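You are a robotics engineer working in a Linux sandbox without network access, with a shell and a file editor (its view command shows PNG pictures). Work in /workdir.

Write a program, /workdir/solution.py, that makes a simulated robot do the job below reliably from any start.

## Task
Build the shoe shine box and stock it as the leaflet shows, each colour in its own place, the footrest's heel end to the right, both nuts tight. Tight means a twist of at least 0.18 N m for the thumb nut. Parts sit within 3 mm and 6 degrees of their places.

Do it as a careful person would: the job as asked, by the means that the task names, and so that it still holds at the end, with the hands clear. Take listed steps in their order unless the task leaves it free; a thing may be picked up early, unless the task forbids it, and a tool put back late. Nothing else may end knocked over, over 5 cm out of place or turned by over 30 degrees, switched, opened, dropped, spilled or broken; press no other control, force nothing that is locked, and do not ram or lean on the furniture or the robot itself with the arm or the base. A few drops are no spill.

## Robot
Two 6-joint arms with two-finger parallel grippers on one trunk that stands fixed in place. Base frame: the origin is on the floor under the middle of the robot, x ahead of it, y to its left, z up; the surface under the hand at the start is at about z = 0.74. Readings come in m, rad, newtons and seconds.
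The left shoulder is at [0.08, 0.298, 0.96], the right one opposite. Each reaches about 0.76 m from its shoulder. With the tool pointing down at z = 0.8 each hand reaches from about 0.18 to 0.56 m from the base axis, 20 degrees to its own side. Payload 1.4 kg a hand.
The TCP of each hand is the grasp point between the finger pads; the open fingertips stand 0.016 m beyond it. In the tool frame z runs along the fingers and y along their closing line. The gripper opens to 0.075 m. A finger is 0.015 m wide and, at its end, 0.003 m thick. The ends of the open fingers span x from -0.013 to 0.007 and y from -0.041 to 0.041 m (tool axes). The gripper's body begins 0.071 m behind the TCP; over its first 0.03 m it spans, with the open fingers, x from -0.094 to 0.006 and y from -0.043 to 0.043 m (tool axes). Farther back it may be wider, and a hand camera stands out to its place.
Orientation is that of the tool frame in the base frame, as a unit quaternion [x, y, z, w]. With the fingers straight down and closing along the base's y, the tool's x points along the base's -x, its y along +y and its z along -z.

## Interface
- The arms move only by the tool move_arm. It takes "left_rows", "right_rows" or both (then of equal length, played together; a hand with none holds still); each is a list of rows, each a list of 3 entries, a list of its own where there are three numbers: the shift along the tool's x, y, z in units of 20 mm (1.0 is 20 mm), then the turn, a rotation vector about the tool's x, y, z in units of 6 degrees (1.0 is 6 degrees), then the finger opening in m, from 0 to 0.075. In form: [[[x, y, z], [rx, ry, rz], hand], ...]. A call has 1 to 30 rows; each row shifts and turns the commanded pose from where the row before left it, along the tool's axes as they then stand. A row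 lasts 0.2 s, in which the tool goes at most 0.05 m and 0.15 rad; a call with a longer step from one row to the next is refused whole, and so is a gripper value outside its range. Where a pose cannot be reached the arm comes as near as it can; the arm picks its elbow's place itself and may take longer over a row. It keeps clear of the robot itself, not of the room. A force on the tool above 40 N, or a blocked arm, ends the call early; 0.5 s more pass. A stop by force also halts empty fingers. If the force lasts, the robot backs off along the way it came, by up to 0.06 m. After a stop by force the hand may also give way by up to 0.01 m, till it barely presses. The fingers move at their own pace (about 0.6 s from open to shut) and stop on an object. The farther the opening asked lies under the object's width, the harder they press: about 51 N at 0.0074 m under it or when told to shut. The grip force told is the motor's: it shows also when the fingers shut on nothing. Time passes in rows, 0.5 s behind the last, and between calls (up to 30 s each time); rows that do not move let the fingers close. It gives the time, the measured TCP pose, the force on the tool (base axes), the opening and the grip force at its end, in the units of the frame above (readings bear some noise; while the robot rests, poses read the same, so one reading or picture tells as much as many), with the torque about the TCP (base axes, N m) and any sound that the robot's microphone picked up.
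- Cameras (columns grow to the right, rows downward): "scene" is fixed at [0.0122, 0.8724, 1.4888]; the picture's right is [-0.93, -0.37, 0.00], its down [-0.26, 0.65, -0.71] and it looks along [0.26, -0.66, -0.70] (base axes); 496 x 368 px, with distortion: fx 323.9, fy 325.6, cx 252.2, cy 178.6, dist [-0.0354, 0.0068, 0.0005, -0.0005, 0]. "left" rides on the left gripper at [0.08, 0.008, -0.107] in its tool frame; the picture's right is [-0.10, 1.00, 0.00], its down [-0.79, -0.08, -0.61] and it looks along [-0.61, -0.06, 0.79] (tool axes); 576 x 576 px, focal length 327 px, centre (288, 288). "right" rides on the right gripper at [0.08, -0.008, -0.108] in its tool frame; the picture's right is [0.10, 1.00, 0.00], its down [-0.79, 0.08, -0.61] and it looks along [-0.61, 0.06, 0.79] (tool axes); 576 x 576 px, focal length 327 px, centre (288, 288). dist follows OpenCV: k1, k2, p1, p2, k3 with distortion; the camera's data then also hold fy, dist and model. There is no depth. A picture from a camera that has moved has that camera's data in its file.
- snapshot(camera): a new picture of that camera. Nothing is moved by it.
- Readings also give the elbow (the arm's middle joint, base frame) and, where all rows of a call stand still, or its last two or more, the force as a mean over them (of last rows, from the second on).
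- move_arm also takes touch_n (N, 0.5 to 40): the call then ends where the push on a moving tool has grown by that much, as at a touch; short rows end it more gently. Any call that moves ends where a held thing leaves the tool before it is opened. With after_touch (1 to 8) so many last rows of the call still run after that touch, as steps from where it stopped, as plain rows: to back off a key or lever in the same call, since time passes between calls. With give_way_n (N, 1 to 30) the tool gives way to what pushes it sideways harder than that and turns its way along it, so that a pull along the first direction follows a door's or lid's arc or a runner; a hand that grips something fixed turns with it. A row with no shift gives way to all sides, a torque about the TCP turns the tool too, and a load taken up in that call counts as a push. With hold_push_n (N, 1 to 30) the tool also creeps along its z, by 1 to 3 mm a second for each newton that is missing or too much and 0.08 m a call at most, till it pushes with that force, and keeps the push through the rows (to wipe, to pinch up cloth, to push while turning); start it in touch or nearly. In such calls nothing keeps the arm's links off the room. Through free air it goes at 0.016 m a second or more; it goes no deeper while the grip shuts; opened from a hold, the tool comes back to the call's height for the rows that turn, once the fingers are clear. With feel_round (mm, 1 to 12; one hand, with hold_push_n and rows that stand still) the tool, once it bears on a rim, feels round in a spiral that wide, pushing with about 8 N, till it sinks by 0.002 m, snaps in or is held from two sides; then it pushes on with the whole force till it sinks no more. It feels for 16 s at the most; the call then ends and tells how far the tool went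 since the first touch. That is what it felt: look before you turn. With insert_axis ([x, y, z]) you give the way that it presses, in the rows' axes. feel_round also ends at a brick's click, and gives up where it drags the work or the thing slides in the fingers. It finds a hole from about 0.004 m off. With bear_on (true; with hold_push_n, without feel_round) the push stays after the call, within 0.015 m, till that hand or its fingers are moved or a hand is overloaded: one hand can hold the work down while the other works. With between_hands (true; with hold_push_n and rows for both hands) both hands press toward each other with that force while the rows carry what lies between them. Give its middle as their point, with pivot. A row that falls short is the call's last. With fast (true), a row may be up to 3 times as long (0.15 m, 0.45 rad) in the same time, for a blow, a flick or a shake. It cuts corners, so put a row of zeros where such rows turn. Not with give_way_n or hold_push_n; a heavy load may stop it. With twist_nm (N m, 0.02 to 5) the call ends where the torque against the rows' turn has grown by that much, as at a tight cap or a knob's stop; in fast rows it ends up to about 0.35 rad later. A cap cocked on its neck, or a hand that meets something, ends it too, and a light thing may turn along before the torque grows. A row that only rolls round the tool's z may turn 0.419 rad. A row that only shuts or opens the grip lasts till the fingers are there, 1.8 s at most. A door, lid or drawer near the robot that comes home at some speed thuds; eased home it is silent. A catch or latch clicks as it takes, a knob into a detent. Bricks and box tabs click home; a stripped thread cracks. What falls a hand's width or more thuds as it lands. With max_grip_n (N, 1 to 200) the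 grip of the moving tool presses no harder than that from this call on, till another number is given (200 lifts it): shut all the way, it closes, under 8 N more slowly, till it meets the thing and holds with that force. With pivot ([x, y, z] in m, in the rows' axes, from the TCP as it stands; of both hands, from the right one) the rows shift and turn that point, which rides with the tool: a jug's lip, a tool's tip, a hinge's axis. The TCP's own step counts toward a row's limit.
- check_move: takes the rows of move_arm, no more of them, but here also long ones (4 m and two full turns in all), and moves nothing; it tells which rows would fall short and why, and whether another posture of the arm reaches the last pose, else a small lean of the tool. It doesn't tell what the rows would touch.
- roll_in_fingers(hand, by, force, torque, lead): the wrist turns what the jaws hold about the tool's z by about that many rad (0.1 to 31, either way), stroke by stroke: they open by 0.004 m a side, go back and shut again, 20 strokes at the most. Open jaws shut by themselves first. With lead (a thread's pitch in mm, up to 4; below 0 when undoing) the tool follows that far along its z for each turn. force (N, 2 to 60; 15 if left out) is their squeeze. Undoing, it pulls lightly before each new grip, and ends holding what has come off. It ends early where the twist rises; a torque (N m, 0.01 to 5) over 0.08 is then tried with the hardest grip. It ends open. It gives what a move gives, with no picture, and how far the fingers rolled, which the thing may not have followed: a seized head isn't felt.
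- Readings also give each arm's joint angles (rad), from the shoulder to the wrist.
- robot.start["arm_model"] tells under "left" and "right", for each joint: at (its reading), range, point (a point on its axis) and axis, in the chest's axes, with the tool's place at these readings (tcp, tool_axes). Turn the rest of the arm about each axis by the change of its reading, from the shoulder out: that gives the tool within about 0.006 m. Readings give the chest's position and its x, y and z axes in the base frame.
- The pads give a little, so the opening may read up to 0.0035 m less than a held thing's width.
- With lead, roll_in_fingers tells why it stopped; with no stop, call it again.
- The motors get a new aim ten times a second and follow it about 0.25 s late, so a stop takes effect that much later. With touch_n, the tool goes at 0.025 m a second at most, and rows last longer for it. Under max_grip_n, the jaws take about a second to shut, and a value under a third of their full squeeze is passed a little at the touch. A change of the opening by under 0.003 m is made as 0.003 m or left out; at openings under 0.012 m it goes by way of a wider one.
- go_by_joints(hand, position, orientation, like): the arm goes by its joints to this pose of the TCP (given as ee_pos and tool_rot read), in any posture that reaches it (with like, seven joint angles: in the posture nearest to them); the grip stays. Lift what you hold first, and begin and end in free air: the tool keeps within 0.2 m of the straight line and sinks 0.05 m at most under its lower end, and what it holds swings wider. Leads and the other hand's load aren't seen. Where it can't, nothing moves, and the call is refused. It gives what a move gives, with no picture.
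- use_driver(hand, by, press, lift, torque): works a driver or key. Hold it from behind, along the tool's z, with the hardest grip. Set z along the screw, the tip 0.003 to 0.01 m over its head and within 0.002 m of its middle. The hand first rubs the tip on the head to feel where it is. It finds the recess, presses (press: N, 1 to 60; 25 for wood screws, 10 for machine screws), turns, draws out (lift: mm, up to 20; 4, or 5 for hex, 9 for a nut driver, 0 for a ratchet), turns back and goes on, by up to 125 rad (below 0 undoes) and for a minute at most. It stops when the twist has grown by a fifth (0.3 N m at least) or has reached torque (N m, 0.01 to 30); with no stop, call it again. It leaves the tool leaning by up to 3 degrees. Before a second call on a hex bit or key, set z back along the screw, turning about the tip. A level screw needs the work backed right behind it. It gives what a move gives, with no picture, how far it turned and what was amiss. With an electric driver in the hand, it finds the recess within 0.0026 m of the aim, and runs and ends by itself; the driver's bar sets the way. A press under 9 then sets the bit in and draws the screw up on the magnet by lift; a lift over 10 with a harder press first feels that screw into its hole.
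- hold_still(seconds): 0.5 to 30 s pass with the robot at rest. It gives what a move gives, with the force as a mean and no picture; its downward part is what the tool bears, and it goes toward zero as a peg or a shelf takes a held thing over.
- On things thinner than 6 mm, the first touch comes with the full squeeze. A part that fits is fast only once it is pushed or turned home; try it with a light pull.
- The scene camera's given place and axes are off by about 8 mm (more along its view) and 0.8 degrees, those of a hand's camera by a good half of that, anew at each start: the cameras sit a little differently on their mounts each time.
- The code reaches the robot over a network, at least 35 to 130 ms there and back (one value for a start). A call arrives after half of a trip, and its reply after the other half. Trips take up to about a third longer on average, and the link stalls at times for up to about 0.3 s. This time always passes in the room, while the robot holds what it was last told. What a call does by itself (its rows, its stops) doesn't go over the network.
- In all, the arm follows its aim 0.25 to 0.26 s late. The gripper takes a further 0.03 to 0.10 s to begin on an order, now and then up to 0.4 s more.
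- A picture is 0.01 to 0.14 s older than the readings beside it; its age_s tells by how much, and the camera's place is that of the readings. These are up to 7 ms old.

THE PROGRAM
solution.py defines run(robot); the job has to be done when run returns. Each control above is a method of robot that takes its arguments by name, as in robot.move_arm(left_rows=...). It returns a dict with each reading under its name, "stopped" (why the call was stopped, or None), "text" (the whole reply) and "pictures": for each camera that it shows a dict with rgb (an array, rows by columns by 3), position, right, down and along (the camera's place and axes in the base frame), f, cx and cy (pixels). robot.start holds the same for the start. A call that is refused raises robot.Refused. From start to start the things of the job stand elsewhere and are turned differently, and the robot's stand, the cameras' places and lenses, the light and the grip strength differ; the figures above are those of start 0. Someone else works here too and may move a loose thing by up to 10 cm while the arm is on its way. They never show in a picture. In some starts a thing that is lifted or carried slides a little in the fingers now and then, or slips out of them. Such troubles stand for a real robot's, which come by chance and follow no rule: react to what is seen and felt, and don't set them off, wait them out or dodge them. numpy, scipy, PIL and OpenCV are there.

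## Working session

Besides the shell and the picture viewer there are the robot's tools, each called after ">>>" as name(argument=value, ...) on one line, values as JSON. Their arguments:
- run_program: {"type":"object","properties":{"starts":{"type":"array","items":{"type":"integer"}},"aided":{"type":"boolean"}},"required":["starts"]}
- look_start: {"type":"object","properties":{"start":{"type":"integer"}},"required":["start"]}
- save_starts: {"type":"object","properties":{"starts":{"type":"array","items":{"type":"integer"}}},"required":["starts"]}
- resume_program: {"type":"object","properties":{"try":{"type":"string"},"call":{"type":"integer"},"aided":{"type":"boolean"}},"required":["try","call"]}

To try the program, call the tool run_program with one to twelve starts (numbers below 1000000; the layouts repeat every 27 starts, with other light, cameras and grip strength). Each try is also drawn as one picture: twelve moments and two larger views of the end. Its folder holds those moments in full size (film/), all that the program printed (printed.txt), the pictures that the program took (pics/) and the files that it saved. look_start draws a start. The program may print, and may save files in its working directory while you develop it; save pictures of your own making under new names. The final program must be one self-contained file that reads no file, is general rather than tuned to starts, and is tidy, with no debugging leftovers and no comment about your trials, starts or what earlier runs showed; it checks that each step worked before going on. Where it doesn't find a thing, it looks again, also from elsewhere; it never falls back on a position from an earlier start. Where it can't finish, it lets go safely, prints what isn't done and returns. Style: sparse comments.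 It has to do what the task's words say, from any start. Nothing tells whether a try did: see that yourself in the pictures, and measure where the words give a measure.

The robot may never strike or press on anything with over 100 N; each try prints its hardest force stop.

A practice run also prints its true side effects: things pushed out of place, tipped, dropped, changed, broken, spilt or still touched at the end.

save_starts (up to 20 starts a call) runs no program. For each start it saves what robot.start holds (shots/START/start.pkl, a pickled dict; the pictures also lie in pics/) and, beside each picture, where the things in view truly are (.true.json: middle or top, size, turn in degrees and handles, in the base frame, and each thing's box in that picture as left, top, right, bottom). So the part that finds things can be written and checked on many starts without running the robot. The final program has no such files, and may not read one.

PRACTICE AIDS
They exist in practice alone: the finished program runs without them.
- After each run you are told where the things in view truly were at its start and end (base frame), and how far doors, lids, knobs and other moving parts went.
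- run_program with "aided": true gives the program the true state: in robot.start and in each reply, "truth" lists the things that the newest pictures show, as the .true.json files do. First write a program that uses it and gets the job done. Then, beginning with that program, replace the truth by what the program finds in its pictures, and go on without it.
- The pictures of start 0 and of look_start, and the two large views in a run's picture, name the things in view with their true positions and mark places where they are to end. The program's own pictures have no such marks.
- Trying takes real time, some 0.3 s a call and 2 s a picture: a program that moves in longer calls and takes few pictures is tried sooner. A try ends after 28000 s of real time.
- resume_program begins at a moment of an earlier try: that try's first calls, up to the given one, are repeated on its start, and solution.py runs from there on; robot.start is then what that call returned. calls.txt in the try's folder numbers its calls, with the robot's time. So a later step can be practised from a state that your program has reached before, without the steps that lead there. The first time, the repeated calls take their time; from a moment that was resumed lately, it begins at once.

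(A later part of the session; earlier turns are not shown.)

View /workdir/tmp/a.png

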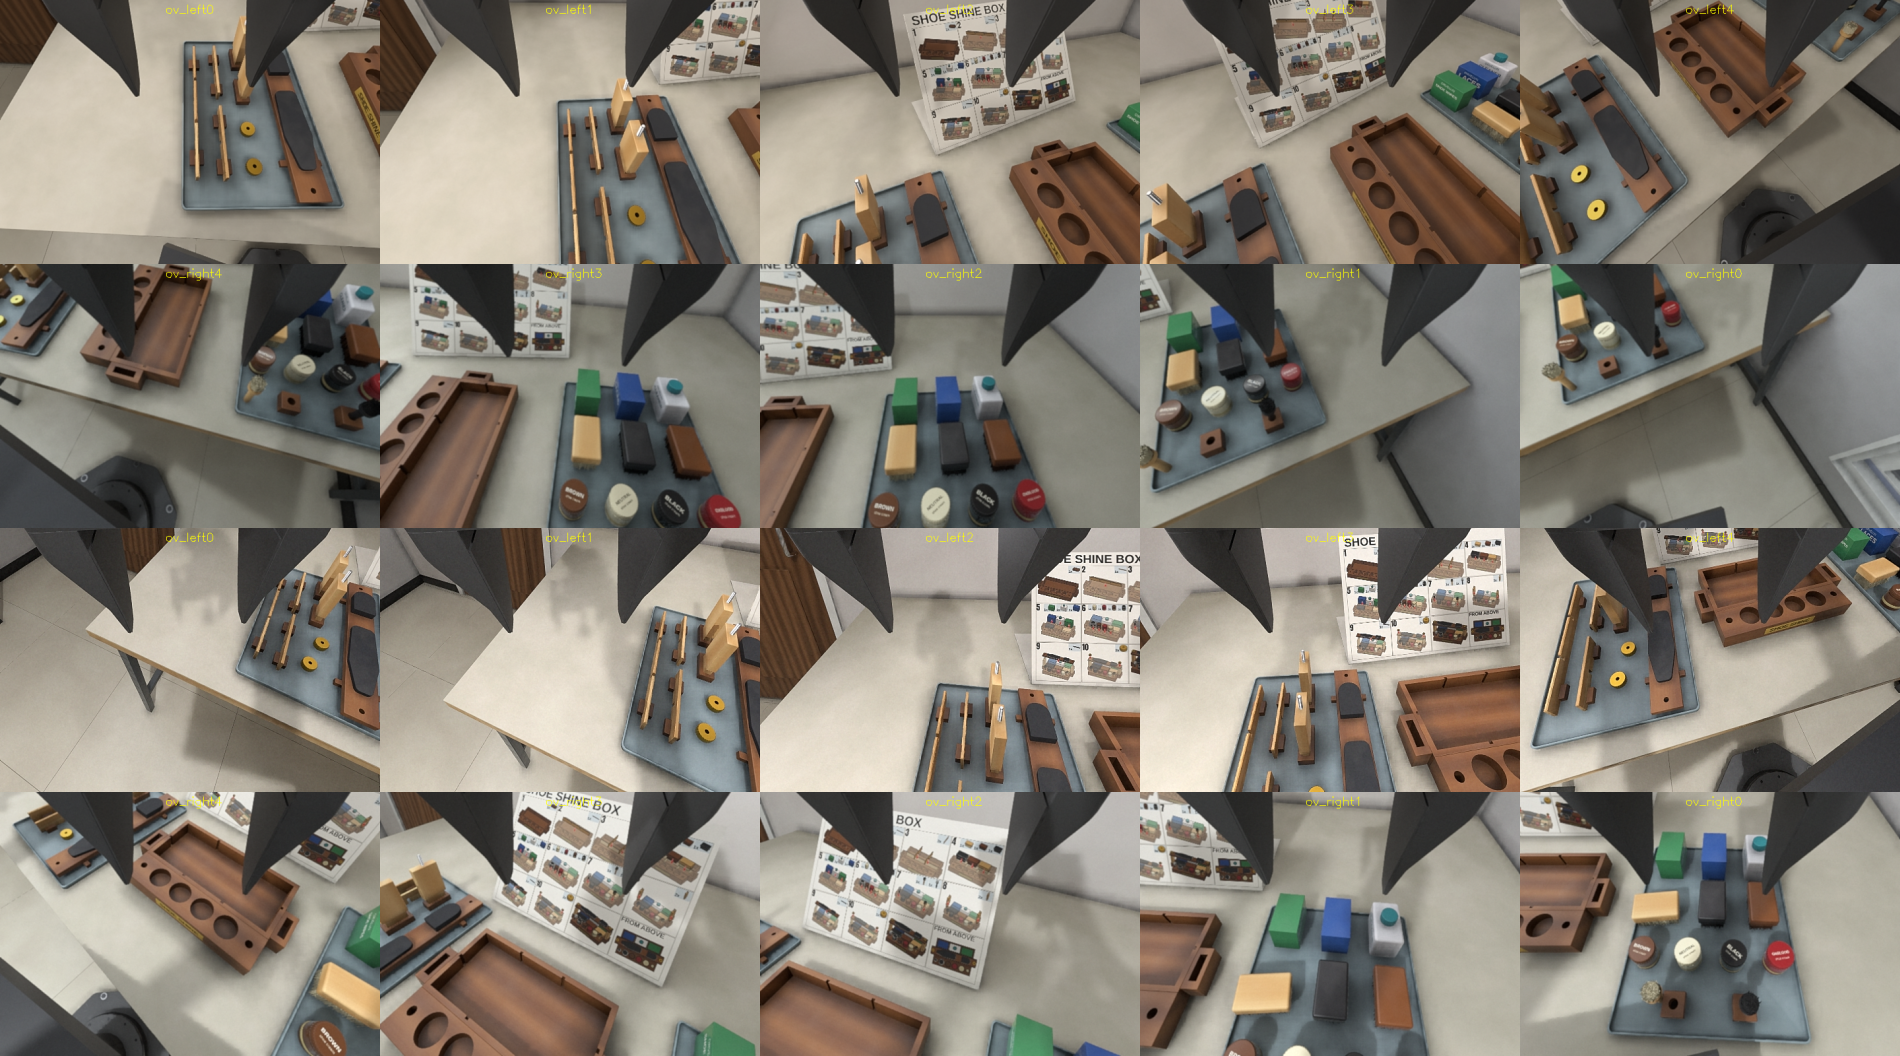

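```bash
cd /workdir; ls; ls src dev tmp runs; wc -l src/* dev/*; cat src/a_geom.py
```

```text
dev
mont.py
pics
runs
shots
solution.py
src
start0
tmp
vw.py
dev:
base0.py
boxfit.py
fitlib.py
kin0.py
surv0.py
surv1.py
t0.py
t1.py
t2.py
t3.py
t4.py

runs:
003_start6
004_start0
005_start0
006_start0
007_start12
007_start7
007_start9

src:
a_geom.py

tmp:
a.png
b.png
boxfit.pkl
cal12.pkl
cal7.pkl
cal9.pkl
  207 src/a_geom.py
   36 dev/base0.py
   66 dev/boxfit.py
   67 dev/fitlib.py
   31 dev/kin0.py
   22 dev/surv0.py
   35 dev/surv1.py
   25 dev/t0.py
   20 dev/t1.py
   20 dev/t2.py
   28 dev/t3.py
   11 dev/t4.py
  568 total
import math

import cv2
import numpy as np
from scipy.spatial import ConvexHull
from scipy.spatial.transform import Rotation

cv2.setNumThreads(1)

MM = 0.001
DEG = math.pi / 180
EX, EY, EZ = np.eye(3)


# ---------------------------------------------------------------- frames

def unit(v):
    v = np.asarray(v, float)
    return v / np.maximum(np.linalg.norm(v, axis=-1, keepdims=True), 1e-12)


def cross(a, b):
    a, b = np.asarray(a), np.asarray(b)
    return a[..., [1, 2, 0]] * b[..., [2, 0, 1]] - a[..., [2, 0, 1]] * b[..., [1, 2, 0]]


def turn(w):
    return cv2.Rodrigues(np.asarray(w, float))[0]


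def turn_of(R):
    w = np.array([R[2, 1] - R[1, 2], R[0, 2] - R[2, 0], R[1, 0] - R[0, 1]]) / 2
    s, c = math.sqrt(w @ w), (R[0, 0] + R[1, 1] + R[2, 2] - 1) / 2
    if c < -0.9:
        return Rotation.from_matrix(R).as_rotvec()
    return w * (math.atan2(s, c) / s if s > 1e-9 else 1.0)


def frame(p=(0, 0, 0), R=None):
    T = np.eye(4)
    T[:3, 3] = p
    if R is not None:
        T[:3, :3] = R
    return T


def flat(x, y, z, yaw=0.0):
    return frame((x, y, z), turn(EZ * yaw))


def inv(T):
    R = T[:3, :3].T
    return frame(-R @ T[:3, 3], R)


def apply(T, p):
    return np.asarray(p) @ T[:3, :3].T + T[:3, 3]


def shifted(T, d):
    return frame(T[:3, 3] + d, T[:3, :3])


def nudged(T, d):
    """T shifted by d[:3] and turned about its own origin by d[3:], in the parent's axes."""
    return frame(T[:3, 3] + d[:3], turn(d[3:]) @ T[:3, :3])


def offset(A, B):
    """The nudge that takes B to A."""
    return np.concatenate([A[:3, 3] - B[:3, 3], turn_of(A[:3, :3] @ B[:3, :3].T)])


def yaw_of(T):
    return math.atan2(T[1, 0], T[0, 0])


def wrap(a, period=2 * math.pi):
    return (a + period / 2) % period - period / 2


def norm(v):
    return float(np.linalg.norm(v))


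def skew(v):
    return np.array([[0, -v[2], v[1]], [v[2], 0, -v[0]], [-v[1], v[0], 0.0]])


# ---------------------------------------------------------------- shapes

class Shape:
    """Edge samples for tracking and convex solids for occlusion and clearance; built in mm."""

    def __init__(self, step=3.0):
        self.step = step
        self.rows, self.hulls = [], []

    def _add(self, p, t, n1=EZ, n2=EZ, radius=0.0, weight=1.0):
        row = np.empty((len(p), 14))
        row[:, :3], row[:, 3:6], row[:, 6:9], row[:, 9:12] = p * MM, t, n1, n2
        row[:, 12], row[:, 13] = radius * MM, weight
        self.rows.append(row)

    def line(self, a, b, n1=EZ, n2=EZ, radius=0.0, weight=1.0):
        a, b = np.array(a, float), np.array(b, float)
        n = max(1, int(round(norm(b - a) / self.step - 0.2)))
        self._add(a + np.outer((np.arange(n) + 0.5) / n, b - a), unit(b - a), n1, n2, radius, weight)

    def path(self, xy, z, weight=1.0):
        for a, b in zip(xy[:-1], xy[1:]):
            self.line((*a, z), (*b, z), weight=weight)

    def rectangle(self, x0, x1, y0, y1, z, weight=1.0):
        self.path([(x0, y0), (x1, y0), (x1, y1), (x0, y1), (x0, y0)], z, weight)

    def ring(self, x, y, z, r, face=1, radius=0.0, weight=1.0):
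        n = max(12, 4 * int(round(1.57 * r / self.step)))
        a = (np.arange(n) + 0.5) * 2 * math.pi / n
        out = np.c_[np.cos(a), np.sin(a), 0 * a]
        self._add(out * (r - radius) + (x, y, z - face * radius), cross(EZ, out), out, EZ * face, radius, weight)

    def solid(self, corners):
        self.hulls.append(np.array(corners, float) * MM)

    def block(self, x0, x1, y0, y1, z0, z1, radius=0.0, edges=True, weight=1.0):
        span = np.array([sorted((x0, x1)), sorted((y0, y1)), (z0, z1)], float)
        core = span + np.array([0.3, -0.3]) * radius
        self.solid([(x, y, z) for x in core[0] for y in core[1] for z in core[2]])
        span += np.array([1, -1]) * radius
        for k in range(3 if edges else 0):
            i, j = (k + 1) % 3, (k + 2) % 3
            for si in (0, 1):
                for sj in (0, 1):
                    a = np.zeros(3)
                    a[i], a[j], a[k] = span[i, si], span[j, sj], span[k, 0]
                    b = a.copy()
                    b[k] = span[k, 1]
                    self.line(a, b, np.eye(3)[i] * (2 * si - 1), np.eye(3)[j] * (2 * sj - 1), radius, weight)

    def rod(self, x, y, z0, z1, r, radius=0.0, ends=(1.0, 1.0), weight=1.0):
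        a = np.arange(12) * math.pi / 6
        core = r - 0.3 * radius
        self.solid([(x + core * math.cos(b), y + core * math.sin(b), z) for b in a
                    for z in (z0 + 0.3 * radius, z1 - 0.3 * radius)])
        for side in (1, -1) if weight else ():
            self.line((x, y, z0 + radius), (x, y, z1 - radius), np.zeros(3), EZ * side, r, weight)
        for z, face, w in ((z0, -1, ends[0]), (z1, 1, ends[1])):
            if w:
                self.ring(x, y, z, r, face, radius, w)

    def done(self):
        self.edges = np.vstack(self.rows) if self.rows else np.zeros((0, 14))
        faces = []
        for h in self.hulls:
            eq = ConvexHull(h).equations
            faces.append(eq[np.sort(np.unique(eq.round(6) + 0.0, axis=0, return_index=True)[1])])
        self.planes = np.vstack(faces)
        self.starts = np.cumsum([0] + [len(f) for f in faces[:-1]])
        corners = np.vstack(self.hulls)
        self.lo, self.hi = corners.min(0), corners.max(0)
        self.middle, self.reach = (self.lo + self.hi) / 2, norm(self.hi - self.lo) / 2
        return self

    def outline(self, eye):
        """Edge points, tangents, weights and their indices as seen from eye (the shape's own frame)."""
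        e = self.edges
        p, t, n1, n2, r, w = e[:, :3], e[:, 3:6], e[:, 6:9], e[:, 9:12], e[:, 12], e[:, 13].copy()
        if not r.any():
            return p, t, w
        v = eye - p
        v = v - t * (v * t).sum(1)[:, None]
        d = np.maximum(np.linalg.norm(v, axis=1), 1e-6)
        v = v / d[:, None]
        side, mean = cross(t, v), n1 + n2
        is_rod = ~n1.any(1)
        sign = np.where(is_rod, n2[:, 2], np.sign((side * mean).sum(1)))
        s = np.minimum(r / d, 1.0)[:, None]
        out = side * sign[:, None] * np.sqrt(1 - s * s) + v * s
        f1, f2 = (n1 * v).sum(1) > s[:, 0], (n2 * v).sum(1) > s[:, 0]
        crease = f1 & f2 & ~is_rod & (r > 0)
        out[crease] = unit(mean[crease])
        w[crease] *= np.clip(0.7 * MM / r[crease], 0, 1)
        w[~f1 & ~f2 & ~is_rod & (r > 0)] = 0
        return p + out * r[:, None], t, w

    def hides(self, eye, points, shrink=0.25 * MM):
        """Which of the points lie behind this shape, all in its own frame."""
        ray = points - eye
        to = self.middle - eye
        k = np.clip(ray @ to / (ray * ray).sum(1), 0, 1)
        near = np.linalg.norm(ray * k[:, None] - to, axis=1) < self.reach
        hidden = np.zeros(len(points), bool)
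        if near.any():
            gap = (self.planes[:, :3] @ eye + self.planes[:, 3] + shrink).astype(np.float32)[:, None]
            rate = (self.planes[:, :3] @ ray[near].T).astype(np.float32)
            rate[np.abs(rate) < 1e-9] = 1e-9
            at = -gap / rate
            enter = np.maximum.reduceat(np.where(rate < 0, at, 0), self.starts)
            leave = np.minimum.reduceat(np.where(rate > 0, at, 1), self.starts)
            hidden[near] = (np.maximum(enter, 0) < np.minimum(leave, 1)).any(0)
        return hidden

    def distance(self, points):
        """A lower bound of each point's distance from the shape; below zero inside."""
        d = self.planes[:, :3] @ points.T + self.planes[:, 3:]
        return np.maximum.reduceat(d, self.starts).min(0)
```

```bash
cd /workdir; cat dev/fitlib.py; cat dev/boxfit.py; cat mont.py vw.py
```

```text
import pickle,glob,sys,time
sys.path.insert(0,"/workdir")
exec(open('/workdir/src/a_geom.py').read())
np.set_printoptions(precision=4,suppress=True,linewidth=200)
from scipy.ndimage import map_coordinates
C0=287.5
class V:
    def __init__(s,f):
        d=pickle.load(open(f,'rb')) if isinstance(f,str) else f;s.d=d;s.h=d['hand'];p=d['pictures'][s.h];s.name=f if isinstance(f,str) else ''
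        s.rgb=p['rgb'];s.img=cv2.GaussianBlur((p['rgb'].astype(np.float32)/255)**2.2,(0,0),.7)
        U,_,Vt=np.linalg.svd(np.c_[p['right'],p['down'],p['along']])
        s.read=frame(p['position'],U@Vt);s.T=s.read.copy();s.f=p['f'];s.c=np.array([p['cx'],p['cy']])-.5
        s.mask=np.ones((576,576),np.uint8)
        if s.h=='left': P=[[(0,420),(45,390),(140,310),(200,238),(214,245),(216,400),(365,400),(360,235),(372,224),(440,295),(576,400),(576,576),(0,576)]]
        else: P=[[(0,390),(45,350),(130,295),(183,234),(198,240),(182,400),(357,400),(357,255),(368,246),(430,310),(576,420),(576,576),(0,576)]]
        cv2.fillPoly(s.mask,[np.array(p_) for p_ in P],0);s.mask=cv2.erode(s.mask,np.ones((7,7),np.uint8))
    def proj(s,X,T=None):
        T=s.T if T is None else T
        x=(X-T[:3,3])@T[:3,:3];return x[:,:2]/x[:,2:]*s.f+s.c,x[:,2]
    def ray(s,uv):
        return unit(np.c_[(np.atleast_2d(uv)-s.c)/s.f,np.ones(len(np.atleast_2d(uv)))]@s.T[:3,:3].T)
def pts(v,shape,B,T=None):
    T=v.T if T is None else T
    p,t,w=shape.outline(apply(inv(B),T[:3,3]));return apply(B,p),t@B[:3,:3].T,w
def search(v,shape,B,L,others=()):
    X,t,w=pts(v,shape,B)
    uv,z=v.proj(X);ok=(w>0)&(z>.03)&(uv>3).all(1)&(uv<572).all(1)
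    ok[ok]=v.mask[uv[ok,1].astype(int),uv[ok,0].astype(int)]>0
    for sh,O in [(shape,B)]+list(others):
        I=inv(O);ok[ok]=~sh.hides(apply(I,v.T[:3,3]),apply(I,X[ok]))
    i=np.flatnonzero(ok)
    if not len(i): return i,np.zeros((0,2)),np.zeros((0,2)),np.zeros(0)
    tt=unit(v.proj(X[i]+t[i]*1e-4)[0]-uv[i]);n=tt[:,::-1]*[1,-1]
    s=np.arange(-L-1,L+1.01,.5)
    G=uv[i][:,None,None]+n[:,None,None]*s[None,:,None,None]+tt[:,None,None]*np.array([-1.,0,1])[None,None,:,None]
    G=G.reshape(len(i),-1,2).astype(np.float32)
    P=cv2.remap(v.img,G[...,0],G[...,1],cv2.INTER_CUBIC,borderMode=cv2.BORDER_REPLICATE).reshape(len(i),len(s),3,3).mean(2)
    g=np.linalg.norm(P[:,2:]-P[:,:-2],axis=2);rel=116/(P[:,1:-1].mean(2)+.004)**.55;s=s[1:-1]
    pk=(g[:,1:-1]>=g[:,:-2])&(g[:,1:-1]>g[:,2:])
    sc=np.where(pk,np.sqrt((g*rel)[:,1:-1])*np.exp(-.5*(s[1:-1]/(L*.6))**2),0);k=sc.argmax(1)+1;a=np.arange(len(i))
    off=s[k]+.25*(g[a,k-1]-g[a,k+1])/np.minimum(g[a,k-1]-2*g[a,k]+g[a,k+1],-1e-9)
    good=(sc.max(1)>0)&((g*rel)[a,k]>3)
    W=w[i]*np.clip((g*rel)[a,k]/12,0,1)
    return i[good],(uv[i]+n*off[:,None])[good],n[good],W[good]
def resid(v,shape,B,m,T=None):
    X=pts(v,shape,B,T)[0][m[0]];return ((v.proj(X,T)[0]-m[1])*m[2]).sum(1)
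def fitcam(v,bodies,Ls=(20,14,10,7,5,3,3,2,2),prior=(.02,.08)):
    T0=v.T.copy()
    for L in Ls:
        ms=[search(v,sh,B,L,[b for b in bodies if b[0] is not sh or b[1] is not B]) for sh,B in bodies]
        w0=np.concatenate([m[3] for m in ms])
        f=lambda T:np.concatenate([resid(v,sh,B,m,T) for (sh,B),m in zip(bodies,ms)])
        for it in range(3):
            r=f(v.T);J=np.array([(f(nudged(v.T,e*1e-5))-r)/1e-5 for e in np.eye(6)]).T
            w=w0/(1+(r/(L*.25))**2);P=np.diag([prior[0]**-2]*3+[prior[1]**-2]*3)
            v.T=nudged(v.T,-np.linalg.solve(J.T@(J*w[:,None])+P,J.T@(w*r)+P@offset(v.T,T0)))
    return len(r),np.median(np.abs(r)) if len(r) else 9
def draw(v,bodies,scale=2,rows=400,box=None):
    im=cv2.resize(v.rgb[:,:,::-1],None,fx=scale,fy=scale,interpolation=cv2.INTER_CUBIC)
    for sh,B in bodies:
        X,t,w=pts(v,sh,B);uv,z=v.proj(X);ok=(w>0)&(z>.02)&(np.abs(uv)<2000).all(1)
        for s2,O in bodies:
            I=inv(O);ok[ok]=~s2.hides(apply(I,v.T[:3,3]),apply(I,X[ok]))
        for p in uv[ok]: cv2.circle(im,tuple(((p+.5)*scale*16-8).astype(int).tolist()),12,(0,255,0),-1,cv2.LINE_AA,4)
    if box: im=im[box[1]*scale:box[3]*scale,box[0]*scale:box[2]*scale]
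    else: im=im[:rows*scale]
    return np.ascontiguousarray(im[::-1,::-1])
exec(open('/workdir/dev/fitlib.py').read())
P0=dict(L=140,S=166,D=97,H=40,wx=131.5,yb=88.5,yf=-27.5,seam=-36,floor=9,gy=30.5,gw=2.8,gx=44.3,gd=135,gb=92,gf=-31,sy=30.5,sc=0,s0=147.5,s1=160,sw=20.3,SH=40,jy=-63,j1=25,j2=75.5,jr=20.8,dx=120,dr=6.6,dy=-63,jz=20)
def box(P):
    globals().update({'_'+k:v for k,v in P.items()})
    s=Shape(3.17)
    s.block(-_L,_L,-_D,_yf,0,_H,edges=False);s.block(-_L,_L,_yb,_D,0,_H,edges=False);s.block(-_L,_L,-_D,_D,0,_floor,edges=False)
    def ln(a,b,n,w=1):
        a=np.array(a,float);b=np.array(b,float);s._add(a+np.outer((np.arange(n)+.5)/n,b-a),unit(b-a),weight=w)
    ln((-_L,_D,_H),(_L,_D,_H),80);ln((-_L,-_D,_H),(_L,-_D,_H),80)
    ln((-_L,_D,0),(_L,_D,0),40,.3);ln((-_L,-_D,0),(_L,-_D,0),40,.3)
    for y,g in((_yb,_gb),(_yf,_gf)):
        ln((-_gx+_gw,y,_H),(_gx-_gw,y,_H),24);ln((-_wx,y,_floor),(_wx,y,_floor),40,.3)
        for k in(1,-1):
            ln((k*(_gx+_gw),y,_H),(k*_wx,y,_H),24)
            ln((k*_gx-_gw,g,_H),(k*_gx+_gw,g,_H),2)
            for e in(1,-1): ln((k*_gx+e*_gw,y,_H),(k*_gx+e*_gw,g,_H),2); ln((k*_gx+e*_gw,y,_H),(k*_gx+e*_gw,y,_floor),8)
    for k in(1,-1):
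        s.block(k*_wx,k*_L,-_D,_D,0,_H,edges=False);s.block(k*_L,k*_S,_sc-_sy,_sc+_sy,0,_SH,edges=False)
        ln((k*_L,-_D,_H),(k*_L,_sc-_sy,_H),20);ln((k*_L,_D,_H),(k*_L,_sc+_sy,_H),20)
        for y in(_D,-_D): ln((k*_L,y,0),(k*_L,y,_H),12)
        ln((k*_wx,_yf,_H),(k*_wx,_gy-_gw,_H),16);ln((k*_wx,_yb,_H),(k*_wx,_gy+_gw,_H),16);ln((k*_wx,_yf,_floor),(k*_wx,_yb,_floor),20,.3)
        ln((k*_gd,_gy-_gw,_H),(k*_gd,_gy+_gw,_H),2)
        for e in(1,-1):
            ln((k*_wx,_gy+e*_gw,_H),(k*_gd,_gy+e*_gw,_H),2);ln((k*_wx,_gy+e*_gw,_H),(k*_wx,_gy+e*_gw,_floor),8)
            ln((k*_L,_sc+e*_sy,_SH),(k*_S,_sc+e*_sy,_SH),8);ln((k*_S,_sc+e*_sy,0),(k*_S,_sc+e*_sy,_SH),12)
            ln((k*_s0,_sc+e*_sw,_SH),(k*_s1,_sc+e*_sw,_SH),4)
        ln((k*_S,_sc-_sy,_SH),(k*_S,_sc+_sy,_SH),20)
        for x in(_s0,_s1): ln((k*x,_sc-_sw,_SH),(k*x,_sc+_sw,_SH),14)
        a=np.arange(40)*np.pi/20;o=np.c_[np.cos(a),np.sin(a),0*a]
        for x in(_j1,_j2): s._add(o*_jr+(k*x,_jy,_H),cross(EZ,o))
        s._add(o[::2]*_dr+(k*_dx,_dy,_H),cross(EZ,o[::2]))
    return s.done()
if __name__=='__main__':
    B=flat(.364,.207,.74,-73*DEG)
    vs=[V(f'runs/005_start0/box{i}.pkl') for i in range(13)]
    sh=box(P0)
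    for v in vs:
        best=None
        for k in range(12):
            v.T=nudged(v.read,np.r_[np.random.randn(3)*.004,np.random.randn(3)*.02]*(k>0))
            n,e=fitcam(v,[(sh,B)],(25,18,14,10,7,5,3,2))
            m=search(v,sh,B,2);sc=(np.abs(resid(v,sh,B,m))<1).sum()
            if best is None or sc>best[0]: best=(sc,v.T.copy(),n,e)
        v.T=best[1];o=offset(v.T,v.read);print(v.name[-9:],best[0],best[2],round(best[3],2),o[:3]*1e3,o[3:]/DEG)
    keys=[k for k in P0 if k not in('seam','jz')];P=dict(P0)
    for it in range(8):
        sh=box(P);shs=[box({**P,k:P[k]+.01}) for k in keys];n=len(keys)+6*len(vs)+3
        Hh=np.zeros((n,n));g=np.zeros(n);allr=[]
        for j,v in enumerate(vs):
            m=search(v,sh,B,2.5);r=resid(v,sh,B,m);J=np.zeros((len(r),n));allr.append(r)
            for a,s2 in enumerate(shs): J[:,a]=(resid(v,s2,B,m)-r)/.01
            for a,e in enumerate(np.eye(6)): J[:,len(keys)+6*j+a]=(resid(v,sh,B,m,nudged(v.T,e*1e-5))-r)/1e-5
            v.f+=.01;J[:,-3]=(resid(v,sh,B,m)-r)/.01;v.f-=.01
            J[:,-2:]=m[2]
            w=m[3]/(1+(r/.4)**2);Hh+=J.T@(J*w[:,None]);g+=J.T@(w*r)
        for a,k in enumerate(keys):
            w=1e5 if k=='S' else .1;Hh[a,a]+=w;g[a]+=w*(P[k]-P0[k])
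        Hh[-3:,-3:]+=np.eye(3)*(1e-3 if len(sys.argv)>1 else 1e9)
        d=-np.linalg.solve(Hh,g)
        for a,k in enumerate(keys): P[k]+=d[a]
        for j,v in enumerate(vs): v.T=nudged(v.T,d[len(keys)+6*j:][:6]);v.f+=d[-3];v.c=v.c+d[-2:]
    print({k:round(float(x),2) for k,x in P.items()},np.median(np.abs(np.concatenate(allr))),v.f,v.c)
    for v in vs: o=offset(v.T,v.read);print(v.name[-9:],o[:3]*1e3,o[3:]/DEG)
    pickle.dump((P,[v.T for v in vs]),open('tmp/boxfit.pkl','wb'))
    from mont import mont
    mont([draw(vs[i],[(box(P),B)]) for i in(6,)],'tmp/a.png',1,1)
import sys, cv2, numpy as np
def mont(files, out, cols=3, scale=1.0):
    ims=[cv2.imread(f) if isinstance(f,str) else f for f in files]
    ims=[cv2.resize(i,None,fx=scale,fy=scale,interpolation=cv2.INTER_CUBIC if scale>1 else cv2.INTER_AREA) for i in ims]
    h=max(i.shape[0] for i in ims); w=max(i.shape[1] for i in ims)
    rows=(len(ims)+cols-1)//cols
    M=np.zeros((rows*h,cols*w,3),np.uint8)
    for k,i in enumerate(ims):
        M[(k//cols)*h:(k//cols)*h+i.shape[0],(k%cols)*w:(k%cols)*w+i.shape[1]]=i
    cv2.imwrite(out,M)
if __name__=='__main__':
    mont(sys.argv[4:],sys.argv[1],int(sys.argv[2]),float(sys.argv[3]))
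import sys,pickle,cv2,numpy as np
from mont import mont
def img(f,rows=400,flip=True):
    d=pickle.load(open(f,'rb'));p=list(d['pictures'].values())[0]
    i=np.ascontiguousarray(p['rgb'][:rows,:,::-1])
    if flip: i=np.ascontiguousarray(i[::-1,::-1])
    cv2.putText(i,f.split('/')[-1][:-4],(250,20),0,.6,(0,255,255),1)
    return i
if __name__=='__main__':
    mont([img(f) for f in sys.argv[4:]],sys.argv[1],int(sys.argv[2]),float(sys.argv[3]))
```

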